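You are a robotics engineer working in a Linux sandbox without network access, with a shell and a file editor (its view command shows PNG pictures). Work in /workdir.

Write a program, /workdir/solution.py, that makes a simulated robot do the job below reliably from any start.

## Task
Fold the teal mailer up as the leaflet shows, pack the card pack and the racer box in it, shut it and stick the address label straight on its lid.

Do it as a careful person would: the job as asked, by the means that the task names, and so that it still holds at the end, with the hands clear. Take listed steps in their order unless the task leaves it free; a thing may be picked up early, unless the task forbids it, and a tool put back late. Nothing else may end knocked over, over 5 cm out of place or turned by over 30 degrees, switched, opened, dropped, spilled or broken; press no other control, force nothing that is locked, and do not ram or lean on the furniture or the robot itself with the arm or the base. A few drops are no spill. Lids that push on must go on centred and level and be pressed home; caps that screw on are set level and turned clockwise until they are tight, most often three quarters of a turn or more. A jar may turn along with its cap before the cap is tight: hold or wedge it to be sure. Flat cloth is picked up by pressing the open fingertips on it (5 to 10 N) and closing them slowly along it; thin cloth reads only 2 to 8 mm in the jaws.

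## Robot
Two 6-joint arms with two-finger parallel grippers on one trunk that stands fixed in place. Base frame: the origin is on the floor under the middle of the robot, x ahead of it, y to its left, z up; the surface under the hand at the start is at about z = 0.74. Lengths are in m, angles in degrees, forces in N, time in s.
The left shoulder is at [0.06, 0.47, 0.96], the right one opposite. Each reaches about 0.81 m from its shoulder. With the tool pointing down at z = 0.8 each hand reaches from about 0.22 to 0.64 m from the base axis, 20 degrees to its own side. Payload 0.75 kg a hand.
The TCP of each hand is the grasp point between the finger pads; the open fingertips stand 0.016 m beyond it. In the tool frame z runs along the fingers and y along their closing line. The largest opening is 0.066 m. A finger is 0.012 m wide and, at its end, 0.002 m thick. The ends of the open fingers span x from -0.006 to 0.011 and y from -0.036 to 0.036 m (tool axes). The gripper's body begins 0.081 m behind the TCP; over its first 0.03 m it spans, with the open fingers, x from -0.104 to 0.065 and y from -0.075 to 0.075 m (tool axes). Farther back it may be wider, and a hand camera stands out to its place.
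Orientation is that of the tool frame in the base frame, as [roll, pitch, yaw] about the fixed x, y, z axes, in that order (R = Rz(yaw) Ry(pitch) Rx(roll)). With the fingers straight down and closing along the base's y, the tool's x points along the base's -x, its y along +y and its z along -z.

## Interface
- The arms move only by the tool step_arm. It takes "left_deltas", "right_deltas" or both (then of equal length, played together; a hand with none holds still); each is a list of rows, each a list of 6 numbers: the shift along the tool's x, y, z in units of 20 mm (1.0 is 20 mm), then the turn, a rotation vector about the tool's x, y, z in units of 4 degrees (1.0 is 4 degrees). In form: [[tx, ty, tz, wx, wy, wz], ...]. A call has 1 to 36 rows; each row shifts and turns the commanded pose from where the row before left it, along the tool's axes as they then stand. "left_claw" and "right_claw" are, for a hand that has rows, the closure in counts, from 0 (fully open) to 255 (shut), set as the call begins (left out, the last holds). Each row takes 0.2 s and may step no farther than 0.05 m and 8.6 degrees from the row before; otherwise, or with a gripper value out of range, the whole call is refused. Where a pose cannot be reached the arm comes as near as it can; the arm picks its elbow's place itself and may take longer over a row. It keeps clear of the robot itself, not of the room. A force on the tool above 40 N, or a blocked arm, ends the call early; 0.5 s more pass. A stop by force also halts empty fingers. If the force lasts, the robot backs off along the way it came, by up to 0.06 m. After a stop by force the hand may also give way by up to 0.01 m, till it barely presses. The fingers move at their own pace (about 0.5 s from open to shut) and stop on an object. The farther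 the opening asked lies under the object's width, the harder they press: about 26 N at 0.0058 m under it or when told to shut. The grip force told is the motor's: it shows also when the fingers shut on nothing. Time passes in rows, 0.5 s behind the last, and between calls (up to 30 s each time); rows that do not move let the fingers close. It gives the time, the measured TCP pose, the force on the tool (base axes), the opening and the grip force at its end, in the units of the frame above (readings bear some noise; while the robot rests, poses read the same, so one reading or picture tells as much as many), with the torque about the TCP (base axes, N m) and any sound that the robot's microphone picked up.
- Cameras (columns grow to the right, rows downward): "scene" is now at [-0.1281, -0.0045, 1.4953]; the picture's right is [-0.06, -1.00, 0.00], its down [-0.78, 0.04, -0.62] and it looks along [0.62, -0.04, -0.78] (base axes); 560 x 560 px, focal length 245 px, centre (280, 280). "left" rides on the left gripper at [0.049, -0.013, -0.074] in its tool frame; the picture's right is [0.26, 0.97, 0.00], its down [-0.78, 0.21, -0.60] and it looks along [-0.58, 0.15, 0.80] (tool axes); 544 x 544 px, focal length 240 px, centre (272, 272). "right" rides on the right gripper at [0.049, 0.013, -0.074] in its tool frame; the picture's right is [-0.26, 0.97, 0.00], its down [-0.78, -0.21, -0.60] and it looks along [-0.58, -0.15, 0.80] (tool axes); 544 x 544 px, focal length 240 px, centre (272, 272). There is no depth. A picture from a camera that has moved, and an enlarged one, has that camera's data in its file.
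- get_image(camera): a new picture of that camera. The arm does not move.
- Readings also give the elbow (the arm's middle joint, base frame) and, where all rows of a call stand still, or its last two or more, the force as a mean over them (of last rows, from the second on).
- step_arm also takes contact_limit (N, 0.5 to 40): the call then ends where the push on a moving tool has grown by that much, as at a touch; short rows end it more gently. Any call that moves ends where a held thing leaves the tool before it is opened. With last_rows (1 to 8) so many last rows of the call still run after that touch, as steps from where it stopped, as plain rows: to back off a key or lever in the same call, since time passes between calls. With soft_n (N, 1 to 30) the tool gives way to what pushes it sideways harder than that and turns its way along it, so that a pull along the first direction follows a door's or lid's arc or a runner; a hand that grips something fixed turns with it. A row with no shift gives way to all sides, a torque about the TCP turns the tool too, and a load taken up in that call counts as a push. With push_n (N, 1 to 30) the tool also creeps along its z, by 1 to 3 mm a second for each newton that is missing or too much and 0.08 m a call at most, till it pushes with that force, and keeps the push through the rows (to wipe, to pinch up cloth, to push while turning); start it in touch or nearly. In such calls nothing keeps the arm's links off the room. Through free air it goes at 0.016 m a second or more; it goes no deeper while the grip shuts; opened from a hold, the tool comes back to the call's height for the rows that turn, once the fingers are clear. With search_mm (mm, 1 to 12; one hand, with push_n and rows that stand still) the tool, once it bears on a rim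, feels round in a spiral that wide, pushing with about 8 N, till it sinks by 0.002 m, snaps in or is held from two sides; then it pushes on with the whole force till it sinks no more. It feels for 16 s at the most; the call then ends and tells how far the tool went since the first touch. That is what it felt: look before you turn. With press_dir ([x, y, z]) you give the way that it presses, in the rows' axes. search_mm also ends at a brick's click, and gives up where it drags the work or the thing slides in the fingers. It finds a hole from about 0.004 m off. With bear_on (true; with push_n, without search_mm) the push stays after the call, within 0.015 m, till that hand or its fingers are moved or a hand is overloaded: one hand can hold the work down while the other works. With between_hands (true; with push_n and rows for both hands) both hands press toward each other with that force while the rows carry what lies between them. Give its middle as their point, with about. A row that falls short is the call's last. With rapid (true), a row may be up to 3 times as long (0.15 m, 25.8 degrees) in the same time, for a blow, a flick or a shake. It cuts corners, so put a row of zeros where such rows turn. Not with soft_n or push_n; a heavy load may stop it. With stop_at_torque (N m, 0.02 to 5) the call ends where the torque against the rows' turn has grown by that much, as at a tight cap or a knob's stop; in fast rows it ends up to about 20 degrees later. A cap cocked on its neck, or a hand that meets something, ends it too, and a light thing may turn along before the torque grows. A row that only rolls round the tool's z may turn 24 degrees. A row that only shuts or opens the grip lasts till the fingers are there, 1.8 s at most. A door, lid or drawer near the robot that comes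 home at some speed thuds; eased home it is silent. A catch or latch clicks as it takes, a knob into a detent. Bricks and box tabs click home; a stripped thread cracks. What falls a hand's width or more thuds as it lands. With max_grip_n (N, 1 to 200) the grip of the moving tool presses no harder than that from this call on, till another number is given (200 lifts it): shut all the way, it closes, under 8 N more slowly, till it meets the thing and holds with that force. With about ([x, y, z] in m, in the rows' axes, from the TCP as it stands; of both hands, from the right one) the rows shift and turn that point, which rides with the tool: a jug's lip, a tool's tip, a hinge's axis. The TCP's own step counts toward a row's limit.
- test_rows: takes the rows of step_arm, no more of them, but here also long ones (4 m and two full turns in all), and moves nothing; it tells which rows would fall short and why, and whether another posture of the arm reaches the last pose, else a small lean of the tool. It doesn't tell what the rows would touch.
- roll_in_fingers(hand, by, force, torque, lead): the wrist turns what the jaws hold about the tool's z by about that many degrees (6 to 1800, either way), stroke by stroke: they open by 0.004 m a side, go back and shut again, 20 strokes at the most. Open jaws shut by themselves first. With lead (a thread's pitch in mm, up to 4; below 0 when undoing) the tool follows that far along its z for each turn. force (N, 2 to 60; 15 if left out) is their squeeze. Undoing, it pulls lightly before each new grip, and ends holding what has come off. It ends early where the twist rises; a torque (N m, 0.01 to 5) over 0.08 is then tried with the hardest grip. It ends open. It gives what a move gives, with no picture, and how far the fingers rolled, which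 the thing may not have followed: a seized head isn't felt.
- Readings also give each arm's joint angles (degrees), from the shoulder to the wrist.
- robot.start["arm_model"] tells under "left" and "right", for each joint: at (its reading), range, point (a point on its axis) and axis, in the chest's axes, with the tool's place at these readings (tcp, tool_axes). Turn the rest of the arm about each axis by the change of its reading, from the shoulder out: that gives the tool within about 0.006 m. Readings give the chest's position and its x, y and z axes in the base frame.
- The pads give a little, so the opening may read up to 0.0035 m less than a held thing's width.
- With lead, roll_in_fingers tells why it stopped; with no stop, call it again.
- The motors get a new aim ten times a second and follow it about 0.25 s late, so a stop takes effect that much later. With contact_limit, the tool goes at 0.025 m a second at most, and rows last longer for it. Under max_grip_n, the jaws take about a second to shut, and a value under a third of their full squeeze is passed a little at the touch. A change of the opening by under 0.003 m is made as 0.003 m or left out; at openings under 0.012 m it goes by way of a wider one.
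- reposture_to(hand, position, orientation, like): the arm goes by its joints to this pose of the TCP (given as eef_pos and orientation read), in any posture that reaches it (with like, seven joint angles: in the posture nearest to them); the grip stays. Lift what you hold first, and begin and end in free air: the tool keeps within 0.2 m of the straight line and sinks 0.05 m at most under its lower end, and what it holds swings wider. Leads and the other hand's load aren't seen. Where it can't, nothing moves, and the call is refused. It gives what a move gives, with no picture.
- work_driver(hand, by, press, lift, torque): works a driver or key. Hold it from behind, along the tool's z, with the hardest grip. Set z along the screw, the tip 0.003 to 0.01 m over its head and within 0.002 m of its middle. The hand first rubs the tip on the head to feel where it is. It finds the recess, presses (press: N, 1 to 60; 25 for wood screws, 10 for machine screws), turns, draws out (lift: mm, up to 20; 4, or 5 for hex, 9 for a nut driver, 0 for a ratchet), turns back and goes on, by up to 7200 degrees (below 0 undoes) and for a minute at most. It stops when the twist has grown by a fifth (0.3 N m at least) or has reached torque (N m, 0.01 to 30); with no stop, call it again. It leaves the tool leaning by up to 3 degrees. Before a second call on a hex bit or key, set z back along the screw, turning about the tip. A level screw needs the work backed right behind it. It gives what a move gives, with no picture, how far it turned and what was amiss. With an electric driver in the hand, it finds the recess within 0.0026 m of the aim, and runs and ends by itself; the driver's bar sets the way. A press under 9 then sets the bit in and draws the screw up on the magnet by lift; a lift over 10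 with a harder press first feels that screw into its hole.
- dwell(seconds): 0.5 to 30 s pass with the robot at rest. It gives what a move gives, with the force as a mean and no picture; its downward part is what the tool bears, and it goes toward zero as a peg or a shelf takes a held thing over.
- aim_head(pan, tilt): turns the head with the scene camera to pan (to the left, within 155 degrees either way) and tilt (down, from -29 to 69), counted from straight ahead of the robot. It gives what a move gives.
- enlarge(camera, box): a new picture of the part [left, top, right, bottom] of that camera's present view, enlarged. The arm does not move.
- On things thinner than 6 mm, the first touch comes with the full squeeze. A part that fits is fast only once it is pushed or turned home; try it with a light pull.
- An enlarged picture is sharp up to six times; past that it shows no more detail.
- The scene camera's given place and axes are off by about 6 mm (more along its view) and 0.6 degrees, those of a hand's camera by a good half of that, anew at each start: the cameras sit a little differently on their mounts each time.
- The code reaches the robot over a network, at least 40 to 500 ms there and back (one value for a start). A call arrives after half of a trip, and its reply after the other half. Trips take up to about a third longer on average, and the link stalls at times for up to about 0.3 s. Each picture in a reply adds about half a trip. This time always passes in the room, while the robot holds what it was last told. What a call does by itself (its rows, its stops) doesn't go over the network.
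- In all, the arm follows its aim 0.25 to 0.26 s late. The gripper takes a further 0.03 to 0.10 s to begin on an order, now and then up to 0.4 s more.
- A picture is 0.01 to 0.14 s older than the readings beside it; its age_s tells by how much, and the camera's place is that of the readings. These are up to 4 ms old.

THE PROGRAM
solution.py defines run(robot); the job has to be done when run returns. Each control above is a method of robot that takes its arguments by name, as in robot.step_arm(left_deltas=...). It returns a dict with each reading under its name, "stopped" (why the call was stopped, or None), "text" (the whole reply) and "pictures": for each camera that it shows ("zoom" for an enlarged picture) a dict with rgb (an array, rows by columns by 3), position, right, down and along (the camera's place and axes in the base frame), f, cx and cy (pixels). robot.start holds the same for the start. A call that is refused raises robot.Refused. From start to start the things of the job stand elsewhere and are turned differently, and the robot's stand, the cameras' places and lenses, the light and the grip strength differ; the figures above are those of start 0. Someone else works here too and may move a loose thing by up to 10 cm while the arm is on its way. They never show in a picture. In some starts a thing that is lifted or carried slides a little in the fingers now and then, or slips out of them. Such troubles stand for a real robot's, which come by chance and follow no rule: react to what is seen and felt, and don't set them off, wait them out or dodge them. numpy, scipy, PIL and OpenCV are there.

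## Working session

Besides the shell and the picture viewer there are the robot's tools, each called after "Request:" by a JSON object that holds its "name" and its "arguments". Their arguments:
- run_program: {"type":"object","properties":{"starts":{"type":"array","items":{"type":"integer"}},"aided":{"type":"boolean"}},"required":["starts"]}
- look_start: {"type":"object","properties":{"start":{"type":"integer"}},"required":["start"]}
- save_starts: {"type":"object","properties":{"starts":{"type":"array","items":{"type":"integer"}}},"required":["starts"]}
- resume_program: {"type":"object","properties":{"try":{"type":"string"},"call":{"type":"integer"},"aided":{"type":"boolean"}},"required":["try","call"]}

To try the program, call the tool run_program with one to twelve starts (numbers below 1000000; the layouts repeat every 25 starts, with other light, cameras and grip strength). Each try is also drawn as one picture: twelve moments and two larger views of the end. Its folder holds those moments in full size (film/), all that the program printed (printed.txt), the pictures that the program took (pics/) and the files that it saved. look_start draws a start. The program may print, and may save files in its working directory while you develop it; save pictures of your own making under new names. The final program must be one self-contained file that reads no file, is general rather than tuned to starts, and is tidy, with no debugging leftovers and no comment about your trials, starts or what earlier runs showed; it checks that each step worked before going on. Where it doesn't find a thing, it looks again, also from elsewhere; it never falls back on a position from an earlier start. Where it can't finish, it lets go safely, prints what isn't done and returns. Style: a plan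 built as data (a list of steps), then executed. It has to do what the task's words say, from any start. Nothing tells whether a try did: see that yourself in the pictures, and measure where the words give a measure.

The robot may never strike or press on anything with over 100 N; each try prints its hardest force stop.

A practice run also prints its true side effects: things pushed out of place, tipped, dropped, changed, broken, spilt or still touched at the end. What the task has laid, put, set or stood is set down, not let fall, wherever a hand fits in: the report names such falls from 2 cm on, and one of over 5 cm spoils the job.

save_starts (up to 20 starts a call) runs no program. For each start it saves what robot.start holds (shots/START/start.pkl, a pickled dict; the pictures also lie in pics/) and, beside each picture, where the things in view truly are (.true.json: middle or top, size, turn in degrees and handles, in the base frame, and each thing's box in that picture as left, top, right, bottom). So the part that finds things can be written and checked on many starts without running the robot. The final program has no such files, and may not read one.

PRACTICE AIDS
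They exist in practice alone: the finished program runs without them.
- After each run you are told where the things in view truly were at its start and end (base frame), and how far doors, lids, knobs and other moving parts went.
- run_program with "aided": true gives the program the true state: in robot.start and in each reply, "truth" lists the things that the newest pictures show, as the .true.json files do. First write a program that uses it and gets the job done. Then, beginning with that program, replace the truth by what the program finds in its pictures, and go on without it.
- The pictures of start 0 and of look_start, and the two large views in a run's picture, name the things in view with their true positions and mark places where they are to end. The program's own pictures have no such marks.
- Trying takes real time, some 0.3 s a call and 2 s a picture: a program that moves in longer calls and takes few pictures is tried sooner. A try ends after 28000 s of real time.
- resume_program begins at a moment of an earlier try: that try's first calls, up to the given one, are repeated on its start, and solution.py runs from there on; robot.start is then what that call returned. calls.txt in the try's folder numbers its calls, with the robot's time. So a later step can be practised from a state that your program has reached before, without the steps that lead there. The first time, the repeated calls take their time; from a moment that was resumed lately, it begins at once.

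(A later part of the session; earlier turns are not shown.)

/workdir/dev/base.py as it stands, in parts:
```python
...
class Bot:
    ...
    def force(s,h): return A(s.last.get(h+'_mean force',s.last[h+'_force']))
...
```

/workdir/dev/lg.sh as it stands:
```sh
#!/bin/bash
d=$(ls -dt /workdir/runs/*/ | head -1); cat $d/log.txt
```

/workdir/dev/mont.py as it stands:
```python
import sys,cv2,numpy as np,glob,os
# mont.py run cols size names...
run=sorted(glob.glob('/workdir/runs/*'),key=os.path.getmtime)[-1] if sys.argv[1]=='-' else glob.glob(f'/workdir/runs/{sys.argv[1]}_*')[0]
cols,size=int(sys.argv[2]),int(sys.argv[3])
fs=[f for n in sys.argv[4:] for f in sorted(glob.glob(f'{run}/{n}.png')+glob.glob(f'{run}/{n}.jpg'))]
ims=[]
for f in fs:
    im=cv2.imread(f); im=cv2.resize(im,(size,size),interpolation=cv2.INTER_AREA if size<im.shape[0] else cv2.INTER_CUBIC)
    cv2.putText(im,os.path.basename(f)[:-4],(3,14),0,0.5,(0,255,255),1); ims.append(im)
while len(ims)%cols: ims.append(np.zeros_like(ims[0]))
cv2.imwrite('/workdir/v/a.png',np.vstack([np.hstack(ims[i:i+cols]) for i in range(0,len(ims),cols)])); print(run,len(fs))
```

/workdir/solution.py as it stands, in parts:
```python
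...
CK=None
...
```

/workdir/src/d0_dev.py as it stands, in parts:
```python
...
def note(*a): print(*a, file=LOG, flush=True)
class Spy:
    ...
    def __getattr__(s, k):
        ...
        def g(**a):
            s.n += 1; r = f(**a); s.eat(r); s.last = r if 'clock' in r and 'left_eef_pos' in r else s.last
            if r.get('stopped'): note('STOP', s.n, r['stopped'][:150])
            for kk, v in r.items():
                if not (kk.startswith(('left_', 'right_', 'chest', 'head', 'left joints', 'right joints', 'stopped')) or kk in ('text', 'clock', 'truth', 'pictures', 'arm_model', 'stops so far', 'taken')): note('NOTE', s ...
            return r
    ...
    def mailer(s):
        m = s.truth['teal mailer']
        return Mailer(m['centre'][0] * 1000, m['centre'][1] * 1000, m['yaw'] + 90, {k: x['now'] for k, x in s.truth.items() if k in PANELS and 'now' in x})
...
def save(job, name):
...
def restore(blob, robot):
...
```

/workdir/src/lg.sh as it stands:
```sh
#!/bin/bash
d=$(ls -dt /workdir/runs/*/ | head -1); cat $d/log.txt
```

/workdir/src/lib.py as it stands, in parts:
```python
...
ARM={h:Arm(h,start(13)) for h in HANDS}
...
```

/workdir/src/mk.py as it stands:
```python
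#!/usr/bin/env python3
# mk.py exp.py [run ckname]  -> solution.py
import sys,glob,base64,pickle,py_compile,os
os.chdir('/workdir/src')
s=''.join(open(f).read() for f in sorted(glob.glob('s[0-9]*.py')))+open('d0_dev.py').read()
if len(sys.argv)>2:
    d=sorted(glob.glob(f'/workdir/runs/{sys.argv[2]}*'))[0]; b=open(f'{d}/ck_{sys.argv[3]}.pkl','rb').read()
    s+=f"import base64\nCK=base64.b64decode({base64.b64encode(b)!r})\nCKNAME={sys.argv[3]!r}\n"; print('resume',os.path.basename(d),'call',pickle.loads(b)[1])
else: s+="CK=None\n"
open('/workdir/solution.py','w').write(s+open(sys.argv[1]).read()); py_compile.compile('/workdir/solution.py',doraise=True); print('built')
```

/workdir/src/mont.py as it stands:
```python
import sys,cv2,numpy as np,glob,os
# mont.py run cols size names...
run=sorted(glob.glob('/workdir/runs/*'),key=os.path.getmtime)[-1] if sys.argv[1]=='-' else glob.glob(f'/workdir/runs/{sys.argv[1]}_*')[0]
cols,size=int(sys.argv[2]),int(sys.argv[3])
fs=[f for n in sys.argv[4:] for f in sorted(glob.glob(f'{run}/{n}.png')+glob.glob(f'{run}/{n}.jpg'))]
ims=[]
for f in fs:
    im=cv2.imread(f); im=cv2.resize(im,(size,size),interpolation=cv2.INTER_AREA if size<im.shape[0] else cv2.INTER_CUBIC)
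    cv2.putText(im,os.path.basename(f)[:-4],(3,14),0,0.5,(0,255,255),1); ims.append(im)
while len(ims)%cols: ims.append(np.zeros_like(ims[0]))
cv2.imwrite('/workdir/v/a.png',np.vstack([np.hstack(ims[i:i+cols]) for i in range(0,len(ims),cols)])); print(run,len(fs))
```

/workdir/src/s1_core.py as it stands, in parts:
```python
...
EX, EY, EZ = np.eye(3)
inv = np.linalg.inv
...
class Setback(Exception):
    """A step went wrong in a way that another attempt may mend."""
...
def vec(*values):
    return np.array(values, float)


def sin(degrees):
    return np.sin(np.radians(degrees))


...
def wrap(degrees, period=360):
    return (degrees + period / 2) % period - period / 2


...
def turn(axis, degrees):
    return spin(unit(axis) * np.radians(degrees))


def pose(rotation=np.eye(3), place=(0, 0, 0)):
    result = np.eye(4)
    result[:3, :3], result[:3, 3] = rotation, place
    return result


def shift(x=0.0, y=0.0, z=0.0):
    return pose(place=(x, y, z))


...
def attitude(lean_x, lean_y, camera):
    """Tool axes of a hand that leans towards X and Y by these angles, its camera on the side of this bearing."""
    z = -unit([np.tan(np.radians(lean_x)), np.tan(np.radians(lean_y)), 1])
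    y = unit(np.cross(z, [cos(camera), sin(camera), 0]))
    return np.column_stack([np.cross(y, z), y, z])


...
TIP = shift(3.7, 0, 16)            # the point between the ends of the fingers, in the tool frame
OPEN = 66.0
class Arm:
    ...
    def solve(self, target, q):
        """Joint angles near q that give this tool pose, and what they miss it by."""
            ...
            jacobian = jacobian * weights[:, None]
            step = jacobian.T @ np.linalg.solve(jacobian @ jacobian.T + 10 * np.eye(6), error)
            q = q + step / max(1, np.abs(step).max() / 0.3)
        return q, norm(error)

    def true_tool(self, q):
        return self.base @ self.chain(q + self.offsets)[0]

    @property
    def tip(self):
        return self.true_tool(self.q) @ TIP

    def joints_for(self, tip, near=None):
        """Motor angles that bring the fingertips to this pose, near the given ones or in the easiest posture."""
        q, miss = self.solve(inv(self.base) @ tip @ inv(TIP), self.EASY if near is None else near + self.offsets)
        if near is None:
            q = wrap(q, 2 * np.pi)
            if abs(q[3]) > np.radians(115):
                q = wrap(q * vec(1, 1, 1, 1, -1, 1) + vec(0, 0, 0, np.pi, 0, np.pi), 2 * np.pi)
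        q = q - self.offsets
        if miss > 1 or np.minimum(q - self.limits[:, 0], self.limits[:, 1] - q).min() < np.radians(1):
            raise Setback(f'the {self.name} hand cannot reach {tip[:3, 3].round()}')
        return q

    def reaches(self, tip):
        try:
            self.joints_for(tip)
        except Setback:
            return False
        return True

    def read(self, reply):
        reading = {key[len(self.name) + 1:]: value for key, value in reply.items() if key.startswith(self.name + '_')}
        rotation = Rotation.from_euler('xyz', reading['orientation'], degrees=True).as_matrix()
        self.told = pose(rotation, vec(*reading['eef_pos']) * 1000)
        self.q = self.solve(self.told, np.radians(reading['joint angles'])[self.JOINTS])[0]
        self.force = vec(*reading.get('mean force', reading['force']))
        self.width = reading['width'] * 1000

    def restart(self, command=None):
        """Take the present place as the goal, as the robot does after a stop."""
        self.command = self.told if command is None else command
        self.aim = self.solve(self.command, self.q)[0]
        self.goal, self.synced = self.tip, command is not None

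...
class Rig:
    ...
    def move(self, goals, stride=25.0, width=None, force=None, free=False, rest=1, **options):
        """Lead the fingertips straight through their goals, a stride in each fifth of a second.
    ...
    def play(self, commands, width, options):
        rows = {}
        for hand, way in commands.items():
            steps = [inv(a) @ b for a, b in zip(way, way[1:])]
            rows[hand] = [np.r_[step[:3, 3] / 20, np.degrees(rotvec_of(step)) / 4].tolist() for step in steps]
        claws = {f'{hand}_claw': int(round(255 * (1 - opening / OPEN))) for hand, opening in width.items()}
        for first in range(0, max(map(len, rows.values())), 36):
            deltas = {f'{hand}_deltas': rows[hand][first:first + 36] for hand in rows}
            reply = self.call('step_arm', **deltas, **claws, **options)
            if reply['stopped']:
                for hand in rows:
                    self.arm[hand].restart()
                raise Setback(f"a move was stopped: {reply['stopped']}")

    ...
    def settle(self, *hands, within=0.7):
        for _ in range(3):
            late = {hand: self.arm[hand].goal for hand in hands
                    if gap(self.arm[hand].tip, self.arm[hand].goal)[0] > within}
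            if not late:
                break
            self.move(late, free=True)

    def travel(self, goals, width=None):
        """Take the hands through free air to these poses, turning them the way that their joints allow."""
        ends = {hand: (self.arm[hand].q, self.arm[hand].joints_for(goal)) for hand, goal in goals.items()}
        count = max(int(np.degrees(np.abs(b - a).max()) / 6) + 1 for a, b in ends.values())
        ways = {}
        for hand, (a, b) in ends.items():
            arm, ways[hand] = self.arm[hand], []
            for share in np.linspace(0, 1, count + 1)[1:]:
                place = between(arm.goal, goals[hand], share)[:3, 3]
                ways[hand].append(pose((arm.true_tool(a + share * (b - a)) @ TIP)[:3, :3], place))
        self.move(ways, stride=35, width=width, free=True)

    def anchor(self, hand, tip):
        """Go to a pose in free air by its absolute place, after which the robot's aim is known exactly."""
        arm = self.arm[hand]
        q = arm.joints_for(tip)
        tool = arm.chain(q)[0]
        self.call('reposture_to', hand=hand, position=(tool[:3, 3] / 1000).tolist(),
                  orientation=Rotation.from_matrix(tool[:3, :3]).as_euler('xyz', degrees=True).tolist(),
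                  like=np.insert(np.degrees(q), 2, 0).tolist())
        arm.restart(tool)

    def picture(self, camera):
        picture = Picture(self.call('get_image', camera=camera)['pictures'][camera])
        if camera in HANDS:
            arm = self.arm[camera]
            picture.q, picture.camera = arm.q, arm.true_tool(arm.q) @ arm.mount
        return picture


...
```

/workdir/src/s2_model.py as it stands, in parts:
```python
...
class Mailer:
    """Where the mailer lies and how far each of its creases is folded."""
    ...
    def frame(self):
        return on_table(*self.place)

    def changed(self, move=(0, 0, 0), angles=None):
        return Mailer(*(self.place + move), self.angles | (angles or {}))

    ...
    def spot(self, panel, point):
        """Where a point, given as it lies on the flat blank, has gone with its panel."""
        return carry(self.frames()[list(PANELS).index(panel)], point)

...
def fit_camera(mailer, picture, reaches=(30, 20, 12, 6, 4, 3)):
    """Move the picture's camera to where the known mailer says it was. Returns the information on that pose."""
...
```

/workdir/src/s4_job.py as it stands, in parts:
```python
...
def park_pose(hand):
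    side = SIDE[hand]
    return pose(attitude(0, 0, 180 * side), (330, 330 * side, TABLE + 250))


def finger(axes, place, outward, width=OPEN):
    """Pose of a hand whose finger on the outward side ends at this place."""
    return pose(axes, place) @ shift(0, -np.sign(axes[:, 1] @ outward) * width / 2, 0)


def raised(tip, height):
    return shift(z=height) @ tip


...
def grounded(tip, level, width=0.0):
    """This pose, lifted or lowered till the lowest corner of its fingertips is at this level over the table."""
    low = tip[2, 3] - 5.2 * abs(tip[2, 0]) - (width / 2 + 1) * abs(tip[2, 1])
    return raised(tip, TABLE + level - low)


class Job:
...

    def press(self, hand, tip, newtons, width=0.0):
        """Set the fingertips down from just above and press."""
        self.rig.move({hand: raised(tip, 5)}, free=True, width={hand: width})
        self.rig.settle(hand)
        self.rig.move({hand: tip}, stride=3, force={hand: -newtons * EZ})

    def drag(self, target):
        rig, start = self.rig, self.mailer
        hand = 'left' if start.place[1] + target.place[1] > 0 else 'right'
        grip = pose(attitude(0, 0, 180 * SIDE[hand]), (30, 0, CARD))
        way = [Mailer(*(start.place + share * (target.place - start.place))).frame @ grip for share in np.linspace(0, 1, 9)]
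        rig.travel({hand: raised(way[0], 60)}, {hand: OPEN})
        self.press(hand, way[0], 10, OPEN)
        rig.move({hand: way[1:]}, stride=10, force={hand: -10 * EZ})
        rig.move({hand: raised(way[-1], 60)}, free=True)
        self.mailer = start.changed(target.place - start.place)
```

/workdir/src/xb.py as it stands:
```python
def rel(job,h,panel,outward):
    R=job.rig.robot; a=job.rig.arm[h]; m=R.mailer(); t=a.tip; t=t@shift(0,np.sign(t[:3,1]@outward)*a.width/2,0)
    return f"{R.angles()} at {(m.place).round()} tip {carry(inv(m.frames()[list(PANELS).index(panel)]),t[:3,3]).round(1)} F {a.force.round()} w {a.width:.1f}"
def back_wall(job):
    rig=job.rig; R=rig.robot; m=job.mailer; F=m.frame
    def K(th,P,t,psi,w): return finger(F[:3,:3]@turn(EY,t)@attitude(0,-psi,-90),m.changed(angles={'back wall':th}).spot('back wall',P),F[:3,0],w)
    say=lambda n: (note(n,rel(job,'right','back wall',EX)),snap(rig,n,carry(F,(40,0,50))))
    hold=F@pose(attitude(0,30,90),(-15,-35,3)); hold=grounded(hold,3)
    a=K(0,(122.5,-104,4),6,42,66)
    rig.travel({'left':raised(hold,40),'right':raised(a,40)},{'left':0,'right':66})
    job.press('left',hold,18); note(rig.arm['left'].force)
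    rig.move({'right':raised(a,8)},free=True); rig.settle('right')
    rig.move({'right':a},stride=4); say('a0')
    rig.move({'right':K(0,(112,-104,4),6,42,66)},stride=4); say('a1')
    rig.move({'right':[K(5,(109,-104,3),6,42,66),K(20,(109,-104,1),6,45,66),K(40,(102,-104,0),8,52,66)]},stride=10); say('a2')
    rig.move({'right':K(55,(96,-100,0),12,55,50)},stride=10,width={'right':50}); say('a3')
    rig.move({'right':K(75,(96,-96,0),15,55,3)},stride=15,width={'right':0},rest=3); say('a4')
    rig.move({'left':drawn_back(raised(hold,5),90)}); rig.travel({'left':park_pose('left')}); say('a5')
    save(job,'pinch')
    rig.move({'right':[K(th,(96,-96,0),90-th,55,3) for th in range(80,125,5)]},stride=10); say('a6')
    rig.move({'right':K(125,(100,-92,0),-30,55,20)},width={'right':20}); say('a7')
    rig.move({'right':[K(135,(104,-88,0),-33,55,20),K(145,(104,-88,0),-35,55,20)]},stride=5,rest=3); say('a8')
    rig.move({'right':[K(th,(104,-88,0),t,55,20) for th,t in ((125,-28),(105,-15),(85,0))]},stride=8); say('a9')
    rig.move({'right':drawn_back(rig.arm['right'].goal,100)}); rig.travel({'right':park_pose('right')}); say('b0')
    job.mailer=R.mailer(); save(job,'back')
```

View /workdir/v/a.png

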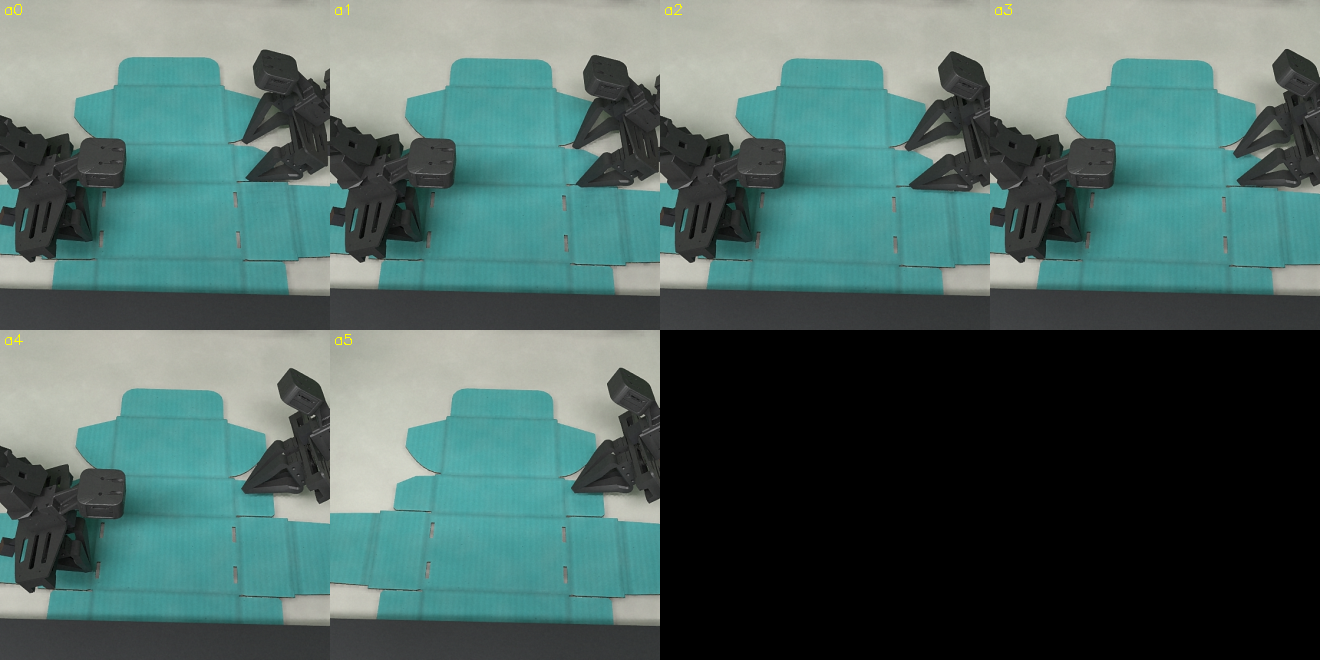

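```bash
cd /workdir/src; python3 - <<'E'
s=open('s1_core.py').read()
s=s.replace("""            if reply['stopped']:
                for hand in rows:
                    self.arm[hand].restart()
                raise Setback(f"a move was stopped: {reply['stopped']}")""","""            trouble = reply['stopped'] or next((key for key in reply if 'out of reach' in key), None)
            if trouble:
                for hand in rows:
                    self.arm[hand].restart()
                raise Setback(f'a move was stopped: {trouble}')""")
open('s1_core.py','w').write(s)
s=open('d0_dev.py').read()
s=s.replace("if not (kk.startswith((","if not ('times; it has' in kk or kk.startswith((")
s+='''def guarded(f):
    def run(robot):
        try: f(restore(CK, robot) if CK else Job(Spy(robot)))
        except Exception:
            import traceback; note(traceback.format_exc()[-700:])
    return run
'''
open('d0_dev.py','w').write(s)
E
cat > x3.py <<'E'
@guarded
def run(job):
    rig=job.rig; R=rig.robot; h='right'; a=rig.arm[h]
    for N,d in ((10,(-8,0)),(5,(8,0)),(10,(0,8)),(5,(0,-8))):
        m=R.mailer(); g=m.frame@pose(attitude(0,0,-180),(30,0,3))
        rig.travel({h:raised(g,40)},{h:66}); job.press(h,g,N,66); note('press',N,(a.tip-g)[:3,3],a.force)
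        for i in range(1,6):
            t=shift(d[0]*i,d[1]*i)@g; rig.move({h:t},force={h:-N*EZ},stride=4); note(i,(a.tip-t)[:3,3].round(1),a.force.round(),R.mailer().place-m.place-(d[0]*i,d[1]*i,0))
        rig.move({h:raised(t,30)},free=True); note('up',R.mailer().place-m.place-(d[0]*i,d[1]*i,0))
E
python3 mk.py x3.py 025 cal
```

```text
resume 025_start13 call 48
built
```

Request:
{"name": "resume_program", "arguments": {"try": "025_start13", "call": 48, "aided": true}}

```text
start 13: the program ran to its end; ended at 152 s after 32 calls; force stops 0; side effects: order box is still touched; picture: runs/026_start13/film.png
truly, at the start (base frame, m): teal mailer middle [0.348, 0.0, 0.741], turned -90.0 degrees; card pack middle [0.345, 0.323, 0.758], turned -6.0 degrees; teal mailer inside top [0.352, 0.0, 0.743], turned -90.0 degrees; racer box middle [0.365, 0.452, 0.76], turned -13.0 degrees; address label middle [0.278, -0.348, 0.815], turned -99.0 degrees; teal mailer right outer wall middle [0.347, -0.126, 0.741], turned to -0.0 degrees (shut 90.0, open 0.0); teal mailer left inner wall middle [0.348, 0.197, 0.741], turned to 0.0 degrees (shut 90.0, open 0.0); teal mailer right wall top middle [0.347, -0.162, 0.741], turned to 0.0 degrees (shut 90.0, open 0.0); teal mailer right front ear middle [0.26, -0.115, 0.741], turned to -0.0 degrees (shut 90.0, open 0.0); teal mailer left wall top middle [0.348, 0.162, 0.741], turned to 0.0 degrees (shut 90.0, open 0.0); teal mailer right back ear middle [0.435, -0.115, 0.741], turned to 0.0 degrees (shut 90.0, open 0.0); teal mailer right inner wall middle [0.347, -0.197, 0.741], turned to 0.0 degrees (shut 90.0, open 0.0); teal mailer left outer wall middle [0.348, 0.126, 0.741], turned to -0.0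 degrees (shut 90.0, open 0.0); teal mailer front wall middle [0.259, 0.0, 0.741], turned to 0.0 degrees (shut 90.0, open 0.0); teal mailer back wall middle [0.437, 0.0, 0.741], turned to -0.0 degrees (shut 90.0, open 0.0); teal mailer left back ear middle [0.436, 0.115, 0.741], turned to 0.0 degrees (shut 90.0, open 0.0)
truly, at the end (base frame, m): teal mailer middle [0.357, 0.014, 0.741], turned -90.0 degrees; card pack middle [0.345, 0.323, 0.758], turned -6.0 degrees; teal mailer inside top [0.361, 0.014, 0.743], turned -90.0 degrees; racer box middle [0.365, 0.452, 0.76], turned -13.0 degrees; address label middle [0.278, -0.348, 0.815], turned -99.0 degrees; teal mailer back wall middle [0.446, 0.013, 0.741], turned to -0.0 degrees (shut 90.0, open 0.0); teal mailer front wall middle [0.268, 0.014, 0.742], turned to 0.0 degrees (shut 90.0, open 0.0); teal mailer right back ear middle [0.444, -0.102, 0.742], turned to 0.0 degrees (shut 90.0, open 0.0); teal mailer left back ear middle [0.445, 0.128, 0.742], turned to 0.0 degrees (shut 90.0, open 0.0); teal mailer right outer wall middle [0.356, -0.112, 0.742], turned to 0.1 degrees (shut 90.0, open 0.0); teal mailer left outer wall middle [0.357, 0.14, 0.742], turned to 0.0 degrees (shut 90.0, open 0.0); teal mailer lid middle [0.533, 0.013, 0.741], turned to 0.0 degrees (shut 90.0, open 0.0); teal mailer right wall top middle [0.356, -0.148, 0.742], turned to 0.0 degrees (shut 90.0, open 0.0); teal mailer right front ear middle [0.269, -0.101, 0.742], turned to 0.0 degrees (shut 90.0, open 0.0); teal mailer left wall top middle [0.358, 0.175, 0.742], turned to 0.0 degrees (shut 90.0, open 0.0); teal mailer left front ear middle [0.27, 0.129, 0.742], turned to 0.0 degrees (shut 90.0, open 0.0)
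truly, parts that move: teal mailer right outer wall turns from 90 (shut) to 0 (open) degrees: -0 at the start, -0 to 0.1 on the way, 0.1 at the end; teal mailer left inner wall turns from 90 (shut) to 0 (open) degrees: 0 at the start, 0 to 0 on the way, 0 at the end; teal mailer right wall top turns from 90 (shut) to 0 (open) degrees: 0 at the start, 0 to 0 on the way, 0 at the end; teal mailer right front ear turns from 90 (shut) to 0 (open) degrees: -0 at the start, -0 to -0 on the way, 0 at the end; teal mailer left wall top turns from 90 (shut) to 0 (open) degrees: 0 at the start, 0 to 0 on the way, 0 at the end; teal mailer right back ear turns from 90 (shut) to 0 (open) degrees: 0 at the start, 0 to 0 on the way, 0 at the end; teal mailer right inner wall turns from 90 (shut) to 0 (open) degrees: 0 at the start, 0 to 0 on the way, 0 at the end; teal mailer left outer wall turns from 90 (shut) to 0 (open) degrees: -0 at the start, -0 to -0 on the way, 0 at the end
```

```bash
cd /workdir/src; ./lg.sh
```

```text
press 10 [-1.23 -0.    0.23] [-11.2 -17.3  22.3]
1 [ 3.6 -2.8 -0.1] [12. 16.  8.] [ 5. -3.  0.]
2 [ 7.9 -5.2  0.2] [11. 14.  7.] [10. -4.  0.]
3 [11.5 -7.1 -0.1] [13. 11.  8.] [14. -6.  0.]
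4 [13.  -8.1 -0.1] [11. 12.  7.] [16. -6. -1.]
5 [14.  -8.7  0.1] [10.  8.  8.] [18. -7.  0.]
up [17. -7.  0.]
press 5 [-0.68 -0.62  0.44] [ -7.9 -13.4  12.4]
1 [-5.7  2.9  0.2] [-10. -15.  12.] [-5.  5.  0.]
2 [-9.9  5.3 -0.1] [-11. -14.  12.] [-9.  7.  1.]
3 [-12.5   7.7   0.2] [-12. -14.  13.] [-12.   9.   1.]
4 [-15.    8.5   0.1] [-12. -13.  11.] [-15.  10.   0.]
5 [-16.5   9.2   0.3] [-14. -12.  12.] [-16.  11.   0.]
up [-13.   9.   0.]
press 10 [ 0.7  -2.    0.34] [ -8.2 -14.2  20.8]
1 [ 2.9 -4.4  0.2] [-10. -18.  20.] [ 3. -3.  0.]
2 [ 5.5 -6.2  0.2] [-10. -17.  21.] [ 5. -4.  0.]
de=4); note(i,(a.tip-t)[:3,3].round(1),a.force.round(),R.mailer().place-m.place-(d[0]*i,d[1]*i,0))
                              ~~~~~~~~^^^^^^^^^^^^^^^^^^^^^^^^^^^^^^^^
  File "solution.py", line 276, in move
    aims = {hand: self.arm[hand].aims_along(way[1:], (force or {}).get(hand, np.zeros(3)))
                  ~~~~~~~~~~~~~~~~~~~~~~~~~^^^^^^^^^^^^^^^^^^^^^^^^^^^^^^^^^^^^^^^^^^^^^^^
  File "solution.py", line 222, in aims_along
    step = self.joints_for(tip, q) - q
           ~~~~~~~~~~~~~~~^^^^^^^^
  File "solution.py", line 185, in joints_for
    raise Setback(f'the {self.name} hand cannot reach {tip[:3, 3].round()}')
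<run_path>.Setback: the right hand cannot reach [382.  26. 743.]
```

```bash
cd /workdir/src; cat > o2.py <<'E'
from lib import *
a=ARM['right']; print(np.degrees(a.limits).T); print(a.points,a.axes,a.tool[:3,3],np.degrees(a.zero),sep='\n')
for x0,y0 in ((290,0),(321,0),(290,-130),(290,110)):
  m=Mailer(x0,y0,0); q=None; print(x0,y0)
  for th,P,t,psi,w in [(0,(119,-103,4),6,42,66),(40,(104,-103,0),8,52,66),(75,(100,-95,0),15,55,3),(90,(100,-95,0),0,55,3),(105,(100,-95,0),-15,55,3),(120,(100,-95,0),-30,55,3),(145,(104,-90,0),-35,55,25)]:
    mm=m.changed(angles={'back wall':th}); G=finger(turn(EY,t)@attitude(0,-psi,-90),mm.spot('back wall',P),EX,w)
    q,e=a.solve(G@inv(TIP),a.joints_for(G) if q is None else q); print(' ',th,np.degrees(q).round(),round(e,1))
E
python3 o2.py
```

```text
[[-175. -104.    2. -175. -105. -175.]
 [ 175.   70.  178.  175.  126.  175.]]
[[  60.  -469.8  912. ]
 [  60.  -469.8  960.1]
 [ 164.1 -328.6 1210.6]
 [ 282.7 -167.6 1204.8]
 [ 342.   -87.2 1201.8]
 [ 341.   -88.6 1097.1]]
[[ 0.    0.    1.  ]
 [-0.81  0.59  0.  ]
 [-0.81  0.59  0.  ]
 [ 0.59  0.8  -0.03]
 [-0.81  0.59 -0.  ]
 [-0.01 -0.01 -1.  ]]
[ 340.2  -89.9 1002.1]
[53.61 23.77 67.9  -0.04 89.26 53.29]
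290 0
  0 [  34.   39.  107.   75.   38. -117.] 0.0
  40 [  33.   35.  116.   91.   45. -132.] 0.0
  75 [  31.   37.  111.   87.   51. -123.] 0.0
  90 [  35.   33.  120.  103.   44. -147.] 0.0
  105 [  40.   31.  128.  126.   42. -178.] 0.0
  120 [  45.   33.  133.  149.   48. -207.] 0.0
  145 [  51.   37.  136.  162.   55. -218.] 0.0
321 0
  0 [  32.   41.  100.   69.   41. -112.] 0.0
  40 [  30.   38.  109.   85.   47. -126.] 0.0
  75 [  29.   40.  104.   82.   53. -118.] 0.0
  90 [  32.   35.  114.   97.   44. -142.] 0.0
  105 [  36.   33.  122.  119.   41. -172.] 0.0
  120 [  41.   34.  129.  143.   46. -203.] 0.0
  145 [  46.   38.  132.  156.   52. -216.] 0.0
290 -130
  0 [  16.   33.  121.   71.   45. -133.] 0.0
  40 [  13.   31.  127.   79.   53. -142.] 0.0
  75 [  12.   33.  122.   76.   59. -133.] 0.0
  90 [  14.   29.  132.   90.   53. -156.] 0.0
  105 [  16.   27.  141.  108.   52. -185.] 0.0
  120 [  19.   30.  148.  128.   59. -213.] 0.0
  145 [  24.   37.  152.  139.   69. -227.] 0.0
290 110
  0 [ 45.  47.  88.  67.  35. -96.] 0.0
  40 [  45.   42.   98.   89.   38. -116.] 0.0
  75 [  43.   45.   93.   87.   44. -109.] 0.0
  90 [  47.   40.  102.  103.   35. -134.] 0.0
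  105 [  52.   38.  109.  130.   30. -168.] 0.0
  120 [  57.   39.  114.  159.   34. -204.] 0.0
  145 [  62.   42.  116.  172.   40. -217.] 0.0
```

```bash
cd /workdir/src; python3 - <<'E'
s=open('s1_core.py').read()
a=s.index("    def joints_for("); b=s.index("    def read(self")
s=s[:a]+'''    @property
    def flipped(self):
        return self.q[4] < 0

    def joints_for(self, tip, near=None, flipped=False):
        """Motor angles that bring the fingertips to this pose: near the given ones, or with the wrist bent this way."""
        q, miss = self.solve(inv(self.base) @ tip @ inv(TIP), self.EASY if near is None else near + self.offsets)
        if near is None:
            q = wrap(q, 2 * np.pi)
            if (q[4] < 0) != flipped:
                q = self.solve(inv(self.base) @ tip @ inv(TIP),
                               wrap(q * vec(1, 1, 1, 1, -1, 1) + vec(0, 0, 0, np.pi, 0, np.pi), 2 * np.pi))[0]
        q = q - self.offsets
        if miss > 1 or np.minimum(q - self.limits[:, 0], self.limits[:, 1] - q).min() < np.radians(1):
            raise Setback(f'the {self.name} hand cannot reach {tip[:3, 3].round()}')
        return q

    def reaches(self, *path, flipped=False):
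        q = None
        try:
            for tip in path:
                q = self.joints_for(tip, q, flipped)
        except Setback:
            return False
        return True

'''+s[b:]
s=s.replace("""        ends = {hand: (self.arm[hand].q, self.arm[hand].joints_for(goal)) for hand, goal in goals.items()}""","""        ends = {hand: (self.arm[hand].q, self.arm[hand].joints_for(goal, flipped=self.arm[hand].flipped))
                for hand, goal in goals.items()}""")
s=s.replace("def anchor(self, hand, tip):","def anchor(self, hand, tip, flipped=False):").replace("        q = arm.joints_for(tip)\n        tool","        q = arm.joints_for(tip, flipped=flipped)\n        tool")
open('s1_core.py','w').write(s)
s=open('s4_job.py').read()
s=s.replace("""        self.press(hand, way[0], 10, OPEN)
        rig.move({hand: way[1:]}, stride=10, force={hand: -10 * EZ})
        rig.move({hand: raised(way[-1], 60)}, free=True)
""","""        self.press(hand, way[0], 5, OPEN)
        rig.move({hand: way[1:]}, stride=10, force={hand: -5 * EZ})
        behind = (way[-1] - rig.arm[hand].tip)[:2, 3]
        rig.move({hand: shift(*np.clip(behind, -15, 15)) @ way[-1]}, stride=5, force={hand: -5 * EZ})
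        rig.move({hand: [way[-1], raised(way[-1], 60)]}, free=True)
        self.park(hand)
""")
s=s.replace("""    def press(self""","""    def park(self, *hands):
        for hand in hands:
            arm = self.rig.arm[hand]
            if arm.flipped or not arm.synced:
                self.rig.travel({hand: pose(arm.goal[:3, :3], park_pose(hand)[:3, 3])})
                self.rig.anchor(hand, park_pose(hand))
        self.rig.travel({hand: park_pose(hand) for hand in hands})

    def press(self""")
open('s4_job.py','w').write(s)
s=open('xb.py').read()
s=s.replace("    rig.travel({'left':raised(hold,40)","    rig.anchor('right',pose(a[:3,:3],(330,-250,960)),True); rig.travel({'right':raised(a,80)}); p=rig.picture('right'); c0=p.camera; fit_camera(m,p,(8,4,3)); note('cam',(p.camera@inv(c0)@a-a)[:3,3])\n    rig.travel({'left':raised(hold,40)")
s=s.replace("rig.move({'right':K(0,(112,-104,4),6,42,66)},stride=4)","rig.move({'right':K(0,(118,-104,4),6,42,66)},stride=4,force={'right':-6*EX})")
s=s.replace("[K(5,(109,-104,3),6,42,66),K(20,(109,-104,1),6,45,66),K(40,(102,-104,0),8,52,66)]},stride=10)","[K(5,(115,-104,3),6,42,66),K(20,(113,-104,1),6,45,66),K(40,(104,-104,0),8,52,66)]},stride=10,force={'right':vec(-6,0,1)})")
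s=s.replace("rig.travel({'right':park_pose('right')}); say('b0')","job.park('right'); say('b0')")
open('xb.py','w').write(s)
E
cat > x3.py <<'E'
@guarded
def run(job):
    rig=job.rig; R=rig.robot
    job.drag(Mailer(290,0,0)); job.mailer=R.mailer(); note(job.mailer.place); save(job,'drag')
    back_wall(job)
E
cat xb.py x3.py > /tmp/x.py; python3 mk.py /tmp/x.py 025 cal
```

```text
resume 025_start13 call 48
built
```

Request:
{"name": "resume_program", "arguments": {"try": "025_start13", "call": 48, "aided": true}}

```text
start 13: the program ran to its end; ended at 153 s after 26 calls; force stops 1, the hardest at 40 N; side effects: none; picture: runs/027_start13/film.png
truly, at the start (base frame, m): teal mailer middle [0.348, 0.0, 0.741], turned -90.0 degrees; card pack middle [0.345, 0.323, 0.758], turned -6.0 degrees; teal mailer inside top [0.352, 0.0, 0.743], turned -90.0 degrees; racer box middle [0.365, 0.452, 0.76], turned -13.0 degrees; address label middle [0.278, -0.348, 0.815], turned -99.0 degrees; teal mailer right outer wall middle [0.347, -0.126, 0.741], turned to -0.0 degrees (shut 90.0, open 0.0); teal mailer left inner wall middle [0.348, 0.197, 0.741], turned to 0.0 degrees (shut 90.0, open 0.0); teal mailer right wall top middle [0.347, -0.162, 0.741], turned to 0.0 degrees (shut 90.0, open 0.0); teal mailer right front ear middle [0.26, -0.115, 0.741], turned to -0.0 degrees (shut 90.0, open 0.0); teal mailer left wall top middle [0.348, 0.162, 0.741], turned to 0.0 degrees (shut 90.0, open 0.0); teal mailer right back ear middle [0.435, -0.115, 0.741], turned to 0.0 degrees (shut 90.0, open 0.0); teal mailer right inner wall middle [0.347, -0.197, 0.741], turned to 0.0 degrees (shut 90.0, open 0.0); teal mailer left outer wall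 middle [0.348, 0.126, 0.741], turned to -0.0 degrees (shut 90.0, open 0.0); teal mailer front wall middle [0.259, 0.0, 0.741], turned to 0.0 degrees (shut 90.0, open 0.0); teal mailer back wall middle [0.437, 0.0, 0.741], turned to -0.0 degrees (shut 90.0, open 0.0); teal mailer left back ear middle [0.436, 0.115, 0.741], turned to 0.0 degrees (shut 90.0, open 0.0)
truly, at the end (base frame, m): teal mailer middle [0.301, 0.001, 0.742], turned -89.0 degrees; card pack middle [0.345, 0.323, 0.758], turned -6.0 degrees; racer box middle [0.365, 0.452, 0.76], turned -13.0 degrees; address label middle [0.278, -0.348, 0.815], turned -99.0 degrees; teal mailer right back ear middle [0.391, -0.113, 0.742], turned to 0.2 degrees (shut 90.0, open 0.0); teal mailer front wall middle [0.213, -0.001, 0.742], turned to 0.2 degrees (shut 90.0, open 0.0); teal mailer right lid wing middle [0.48, -0.102, 0.742], turned to -0.0 degrees (shut 90.0, open 0.0); teal mailer right outer wall middle [0.304, -0.125, 0.742], turned to 0.0 degrees (shut 90.0, open 0.0); teal mailer right wall top middle [0.304, -0.161, 0.742], turned to -0.0 degrees (shut 90.0, open 0.0); teal mailer back wall middle [0.391, 0.002, 0.742], turned to -0.0 degrees (shut 90.0, open 0.0); teal mailer right front ear middle [0.216, -0.116, 0.742], turned to 0.1 degrees (shut 90.0, open 0.0); teal mailer right inner wall middle [0.305, -0.196, 0.742], turned to 0.0 degrees (shut 90.0, open 0.0); teal mailer lid middle [0.478, 0.004, 0.742], turned to 0.4 degrees (shut 90.0, open 0.0); teal mailer left outer wall middle [0.299, 0.127, 0.742], turned to 0.1 degrees (shut 90.0, open 0.0); teal mailer left front ear middle [0.212, 0.114, 0.742], turned to 0.0 degrees (shut 90.0, open 0.0); teal mailer left back ear middle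 [0.387, 0.117, 0.742], turned to 0.0 degrees (shut 90.0, open 0.0)
truly, parts that move: teal mailer right outer wall turns from 90 (shut) to 0 (open) degrees: -0 at the start, -0 to -0 on the way, 0 at the end; teal mailer left inner wall turns from 90 (shut) to 0 (open) degrees: 0 at the start, 0 to 0 on the way, 0 at the end; teal mailer right wall top turns from 90 (shut) to 0 (open) degrees: 0 at the start, 0 to 0 on the way, -0 at the end; teal mailer right front ear turns from 90 (shut) to 0 (open) degrees: -0 at the start, -0 to 0.1 on the way, 0.1 at the end; teal mailer left wall top turns from 90 (shut) to 0 (open) degrees: 0 at the start, 0 to 0 on the way, 0 at the end; teal mailer right back ear turns from 90 (shut) to 0 (open) degrees: 0 at the start, 0 to 0.8 on the way, 0.2 at the end; teal mailer right inner wall turns from 90 (shut) to 0 (open) degrees: 0 at the start, 0 to 0 on the way, 0 at the end; teal mailer left outer wall turns from 90 (shut) to 0 (open) degrees: -0 at the start, -0 to 0.1 on the way, 0.1 at the end
```

```bash
cd /workdir/src; ./lg.sh; python3 mont.py - 4 300 'a?' 'b?'
```

```text
[303.   3.   3.]
== checkpoint drag call 57 t 126.6
cam [-0.31  1.38  1.22]
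[-4.7  9.7 33.1]
a0  at [303.   3.   3.] tip [ 122.2 -103.9    4. ] F [-6. -4.  4.] w 66.1
a1 rbe=1 at [303.   2.   2.] tip [119.6 -99.8   4.3] F [13.  7. -8.] w 66.1
STOP 74 stopped in row 3 (left hand): the force on the tool passed its limit at 40 N (the readings are from after the stop); the commanded pose is now the mea
(-6,0,1)}); say('a2')
    ~~~~~~~~^^^^^^^^^^^^^^^^^^^^^^^^^^^^^^^^^^^^^^^^^^^^^^^^^^^^^^^^^^^^^^^^^^^^^^^^^^^^^^^^^^^^^^^^^^^^^^^^^^^^^^^^^^^^^^^^^^^^^^^^^^^^^^^^^^^
  File "solution.py", line 287, in move
    self.play({hand: way + way[-1:] * rest for hand, way in commands.items()}, width or {}, options)
    ~~~~~~~~~^^^^^^^^^^^^^^^^^^^^^^^^^^^^^^^^^^^^^^^^^^^^^^^^^^^^^^^^^^^^^^^^^^^^^^^^^^^^^^^^^^^^^^^
  File "solution.py", line 307, in play
    raise Setback(f'a move was stopped: {trouble}')
<run_path>.Setback: a move was stopped: stopped in row 3 (left hand): the force on the tool passed its limit at 40 N (the readings are from after the stop); the commanded pose is now the measured one

/workdir/runs/027_start13 2
```

```bash
cd /workdir/src; sed -i "s/job.press('left',hold,18)/job.press('left',hold,11)/" xb.py; cat > x3.py <<'E'
@guarded
def run(job):
    back_wall(job)
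E
sed -i 's/note(traceback.format_exc()\[-700:\])/note("\\n".join(l[:170] for l in traceback.format_exc().splitlines() if "^^" not in l and "~~" not in l)[-600:])/' d0_dev.py
cat xb.py x3.py > /tmp/x.py; python3 mk.py /tmp/x.py 027 drag
```

```text
resume 027_start13 call 57
built
```

Request:
{"name": "resume_program", "arguments": {"try": "027_start13", "call": 57, "aided": true}}

```text
start 13: the program ran to its end; ended at 180 s after 34 calls; force stops 0; side effects: none; picture: runs/028_start13/film.png
truly, at the start (base frame, m): teal mailer middle [0.348, 0.0, 0.741], turned -90.0 degrees; card pack middle [0.345, 0.323, 0.758], turned -6.0 degrees; teal mailer inside top [0.352, 0.0, 0.743], turned -90.0 degrees; racer box middle [0.365, 0.452, 0.76], turned -13.0 degrees; address label middle [0.278, -0.348, 0.815], turned -99.0 degrees; teal mailer right outer wall middle [0.347, -0.126, 0.741], turned to -0.0 degrees (shut 90.0, open 0.0); teal mailer left inner wall middle [0.348, 0.197, 0.741], turned to 0.0 degrees (shut 90.0, open 0.0); teal mailer right wall top middle [0.347, -0.162, 0.741], turned to 0.0 degrees (shut 90.0, open 0.0); teal mailer right front ear middle [0.26, -0.115, 0.741], turned to -0.0 degrees (shut 90.0, open 0.0); teal mailer left wall top middle [0.348, 0.162, 0.741], turned to 0.0 degrees (shut 90.0, open 0.0); teal mailer right back ear middle [0.435, -0.115, 0.741], turned to 0.0 degrees (shut 90.0, open 0.0); teal mailer right inner wall middle [0.347, -0.197, 0.741], turned to 0.0 degrees (shut 90.0, open 0.0); teal mailer left outer wall middle [0.348, 0.126, 0.741], turned to -0.0 degrees (shut 90.0, open 0.0); teal mailer front wall middle [0.259, 0.0, 0.741], turned to 0.0 degrees (shut 90.0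, open 0.0); teal mailer back wall middle [0.437, 0.0, 0.741], turned to -0.0 degrees (shut 90.0, open 0.0); teal mailer left back ear middle [0.436, 0.115, 0.741], turned to 0.0 degrees (shut 90.0, open 0.0)
truly, at the end (base frame, m): teal mailer middle [0.3, 0.005, 0.742], turned -89.0 degrees; card pack middle [0.345, 0.323, 0.758], turned -6.0 degrees; teal mailer inside top [0.304, 0.005, 0.743], turned -89.0 degrees; racer box middle [0.365, 0.452, 0.76], turned -13.0 degrees; address label middle [0.278, -0.348, 0.815], turned -99.0 degrees; label feeder middle [0.319, -0.355, 0.777], turned -99.0 degrees; order board middle [0.355, 0.392, 0.744], turned -9.0 degrees; teal mailer right inner wall middle [0.303, -0.192, 0.742], turned to 0.0 degrees (shut 90.0, open 0.0); teal mailer left inner wall middle [0.298, 0.202, 0.742], turned to -0.0 degrees (shut 90.0, open 0.0); teal mailer left wall top middle [0.298, 0.167, 0.742], turned to 0.0 degrees (shut 90.0, open 0.0); teal mailer right wall top middle [0.303, -0.157, 0.742], turned to 0.0 degrees (shut 90.0, open 0.0); teal mailer left outer wall middle [0.299, 0.131, 0.742], turned to 0.0 degrees (shut 90.0, open 0.0); teal mailer right outer wall middle [0.302, -0.121, 0.742], turned to 0.0 degrees (shut 90.0, open 0.0); teal mailer left back ear middle [0.386, 0.121, 0.742], turned to 0.0 degrees (shut 90.0, open 0.0); teal mailer right back ear middle [0.39, -0.109, 0.742], turned to 0.6 degrees (shut 90.0, open 0.0); teal mailer right front ear middle [0.214, -0.111, 0.742], turned to 0.0 degrees (shut 90.0, open 0.0)
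truly, parts that move: teal mailer right outer wall turns from 90 (shut) to 0 (open) degrees: -0 at the start, -0 to -0 on the way, 0 at the end; teal mailer left inner wall turns from 90 (shut) to 0 (open) degrees: 0 at the start, 0 to 0 on the way, -0 at the end; teal mailer right wall top turns from 90 (shut) to 0 (open) degrees: 0 at the start, 0 to 0 on the way, 0 at the end; teal mailer right front ear turns from 90 (shut) to 0 (open) degrees: -0 at the start, -0 to -0 on the way, 0 at the end; teal mailer left wall top turns from 90 (shut) to 0 (open) degrees: 0 at the start, 0 to 0 on the way, 0 at the end; teal mailer right back ear turns from 90 (shut) to 0 (open) degrees: 0 at the start, 0 to 0.6 on the way, 0.6 at the end; teal mailer right inner wall turns from 90 (shut) to 0 (open) degrees: 0 at the start, 0 to 0 on the way, 0 at the end; teal mailer left outer wall turns from 90 (shut) to 0 (open) degrees: -0 at the start, -0 to 0.1 on the way, 0 at the end
```

```bash
cd /workdir/src; ./lg.sh; python3 mont.py - 4 300 'a?' 'b?'
```

```text
cam [-0.65  1.55  0.91]
[-3.4  8.5 24.6]
a0  at [303.   3.   3.] tip [ 123.1 -103.9    4. ] F [-5. -4.  5.] w 65.7
a1  at [303.   2.   2.] tip [ 119.2 -100.4    4.4] F [14.  5. -6.] w 66.1
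a2 rbe=1 at [301.   1.   1.] tip [ 85.7 -92.1  26.2] F [ 7.  6. -8.] w 66.1
a3 rbe=1 at [301.   1.   1.] tip [ 86.6 -94.9  32.4] F [-6. -3.  5.] w 50.2
a4 rbe=1 at [301.   1.   1.] tip [ 72.3 -92.2  38.3] F [-7. -4.  4.] w 0.0
a5 rbe=1 at [300.   5.   1.] tip [ 74.1 -95.7  38.5] F [-4. -1.  3.] w 0.0
== checkpoint pinch call 78 t 159.5
a6 rbe=1 at [300.   5.   1.] tip [ 45.1 -94.6  37.1] F [2. 2. 4.] w 0.0
a7 rbe=1 at [300.   5.   1.] tip [ 40.3 -90.2  39.1] F [4. 2. 3.] w 20.1
a8 rbe=1 at [300.   5.   1.] tip [ 26.5 -86.6  31.4] F [3. 2. 4.] w 20.1
a9 rbe=1 at [300.   5.   1.] tip [ 68.  -88.7  47.4] F [-7. -5.  4.] w 20.1
b0 rbe=1 at [300.   5.   1.] tip [  24.9 -344.5  251.5] F [-3. -0. -6.] w 20.1
== checkpoint back call 91 t 179.7
/workdir/runs/028_start13 11
```

```bash
cd /workdir/src; cat > x3.py <<'E'
@guarded
def run(job):
    rig=job.rig; R=rig.robot; m=job.mailer; F=m.frame
    hold=grounded(F@pose(attitude(0,30,90),(-15,-35,3)),3)
    a=F@pose(turn(EY,6)@attitude(0,-42,-90),(100,-104,60))
    rig.anchor('right',pose(a[:3,:3],(330,-250,960)),True); rig.travel({'right':a,'left':raised(hold,40)},{'left':0,'right':66}); job.press('left',hold,11)
    for t,psi,z,f in ((6,42,-1,6),(6,42,-1,10),(3,42,-1,8),(6,25,0,8),(6,15,0,8),(12,42,-1,8)):
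        m=R.mailer(); F=m.frame; ax=F[:3,:3]@turn(EY,t)@attitude(0,-psi,-90); up=5.2*sin(psi)
        K=lambda th,X,z: raised(finger(ax,m.changed(angles={'back wall':th}).spot('back wall',(X,-104,z)),F[:3,0]),up)
        rig.move({'right':K(0,122,20)},free=True); rig.move({'right':K(0,121.5,6)},free=True); rig.settle('right')
        rig.move({'right':K(0,121,z)},stride=4); note((t,psi,z,f),rel(job,'right','floor',EX))
        rig.move({'right':K(0,118.5,z)},stride=4,force={'right':-f*F[:3,0]}); note('   ',rel(job,'right','floor',EX))
        rig.move({'right':[K(5,118,0),K(15,118,0)]},stride=10,force={'right':-f*F[:3,0]}); note('   ',rel(job,'right','floor',EX))
        rig.move({'right':[K(8,124,0),K(0,125,8)]})
E
cat xb.py x3.py > /tmp/x.py; python3 mk.py /tmp/x.py 027 drag
```

```text
resume 027_start13 call 57
built
```

Request:
{"name": "resume_program", "arguments": {"try": "027_start13", "call": 57, "aided": true}}

```text
start 13: the program ran to its end; ended at 202 s after 54 calls; force stops 0; side effects: order box is still touched; picture: runs/029_start13/film.png
truly, at the start (base frame, m): teal mailer middle [0.348, 0.0, 0.741], turned -90.0 degrees; card pack middle [0.345, 0.323, 0.758], turned -6.0 degrees; teal mailer inside top [0.352, 0.0, 0.743], turned -90.0 degrees; racer box middle [0.365, 0.452, 0.76], turned -13.0 degrees; address label middle [0.278, -0.348, 0.815], turned -99.0 degrees; teal mailer right outer wall middle [0.347, -0.126, 0.741], turned to -0.0 degrees (shut 90.0, open 0.0); teal mailer left inner wall middle [0.348, 0.197, 0.741], turned to 0.0 degrees (shut 90.0, open 0.0); teal mailer right wall top middle [0.347, -0.162, 0.741], turned to 0.0 degrees (shut 90.0, open 0.0); teal mailer right front ear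 middle [0.26, -0.115, 0.741], turned to -0.0 degrees (shut 90.0, open 0.0); teal mailer left wall top middle [0.348, 0.162, 0.741], turned to 0.0 degrees (shut 90.0, open 0.0); teal mailer right back ear middle [0.435, -0.115, 0.741], turned to 0.0 degrees (shut 90.0, open 0.0); teal mailer right inner wall middle [0.347, -0.197, 0.741], turned to 0.0 degrees (shut 90.0, open 0.0); teal mailer left outer wall middle [0.348, 0.126, 0.741], turned to -0.0 degrees (shut 90.0, open 0.0); teal mailer front wall middle [0.259, 0.0, 0.741], turned to 0.0 degrees (shut 90.0, open 0.0); teal mailer back wall middle [0.437, 0.0, 0.741], turned to -0.0 degrees (shut 90.0, open 0.0); teal mailer left back ear middle [0.436, 0.115, 0.741], turned to 0.0 degrees (shut 90.0, open 0.0)
truly, at the end (base frame, m): teal mailer middle [0.295, -0.004, 0.741], turned -95.0 degrees; card pack middle [0.345, 0.323, 0.758], turned -6.0 degrees; racer box middle [0.365, 0.452, 0.76], turned -13.0 degrees; address label middle [0.278, -0.348, 0.815], turned -99.0 degrees; teal mailer right back ear middle [0.373, -0.125, 0.742], turned to 0.4 degrees (shut 90.0, open 0.0); teal mailer right lid wing middle [0.463, -0.124, 0.742], turned to 0.2 degrees (shut 90.0, open 0.0); teal mailer front wall middle [0.207, 0.003, 0.742], turned to 0.0 degrees (shut 90.0, open 0.0); teal mailer right outer wall middle [0.285, -0.129, 0.742], turned to 0.0 degrees (shut 90.0, open 0.0); teal mailer back wall middle [0.384, -0.011, 0.742], turned to 0.0 degrees (shut 90.0, open 0.0); teal mailer right wall top middle [0.282, -0.165, 0.742], turned to -0.0 degrees (shut 90.0, open 0.0); teal mailer right inner wall middle [0.279, -0.2, 0.742], turned to -0.0 degrees (shut 90.0, open 0.0); teal mailer lid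 middle [0.471, -0.018, 0.742], turned to -0.0 degrees (shut 90.0, open 0.0); teal mailer left outer wall middle [0.305, 0.122, 0.742], turned to 0.1 degrees (shut 90.0, open 0.0); teal mailer left front ear middle [0.217, 0.118, 0.742], turned to 0.0 degrees (shut 90.0, open 0.0); teal mailer left back ear middle [0.392, 0.104, 0.742], turned to 0.0 degrees (shut 90.0, open 0.0); teal mailer left wall top middle [0.308, 0.158, 0.742], turned to 0.0 degrees (shut 90.0, open 0.0)
truly, parts that move: teal mailer right outer wall turns from 90 (shut) to 0 (open) degrees: -0 at the start, -0 to -0 on the way, 0 at the end; teal mailer left inner wall turns from 90 (shut) to 0 (open) degrees: 0 at the start, 0 to 0 on the way, 0 at the end; teal mailer right wall top turns from 90 (shut) to 0 (open) degrees: 0 at the start, 0 to 0 on the way, -0 at the end; teal mailer right front ear turns from 90 (shut) to 0 (open) degrees: -0 at the start, -0 to -0 on the way, 0 at the end; teal mailer left wall top turns from 90 (shut) to 0 (open) degrees: 0 at the start, 0 to 0 on the way, 0 at the end; teal mailer right back ear turns from 90 (shut) to 0 (open) degrees: 0 at the start, 0 to 7 on the way, 0.4 at the end; teal mailer right inner wall turns from 90 (shut) to 0 (open) degrees: 0 at the start, 0 to 0 on the way, -0 at the end; teal mailer left outer wall turns from 90 (shut) to 0 (open) degrees: -0 at the start, -0 to 0.1 on the way, 0.1 at the end
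```

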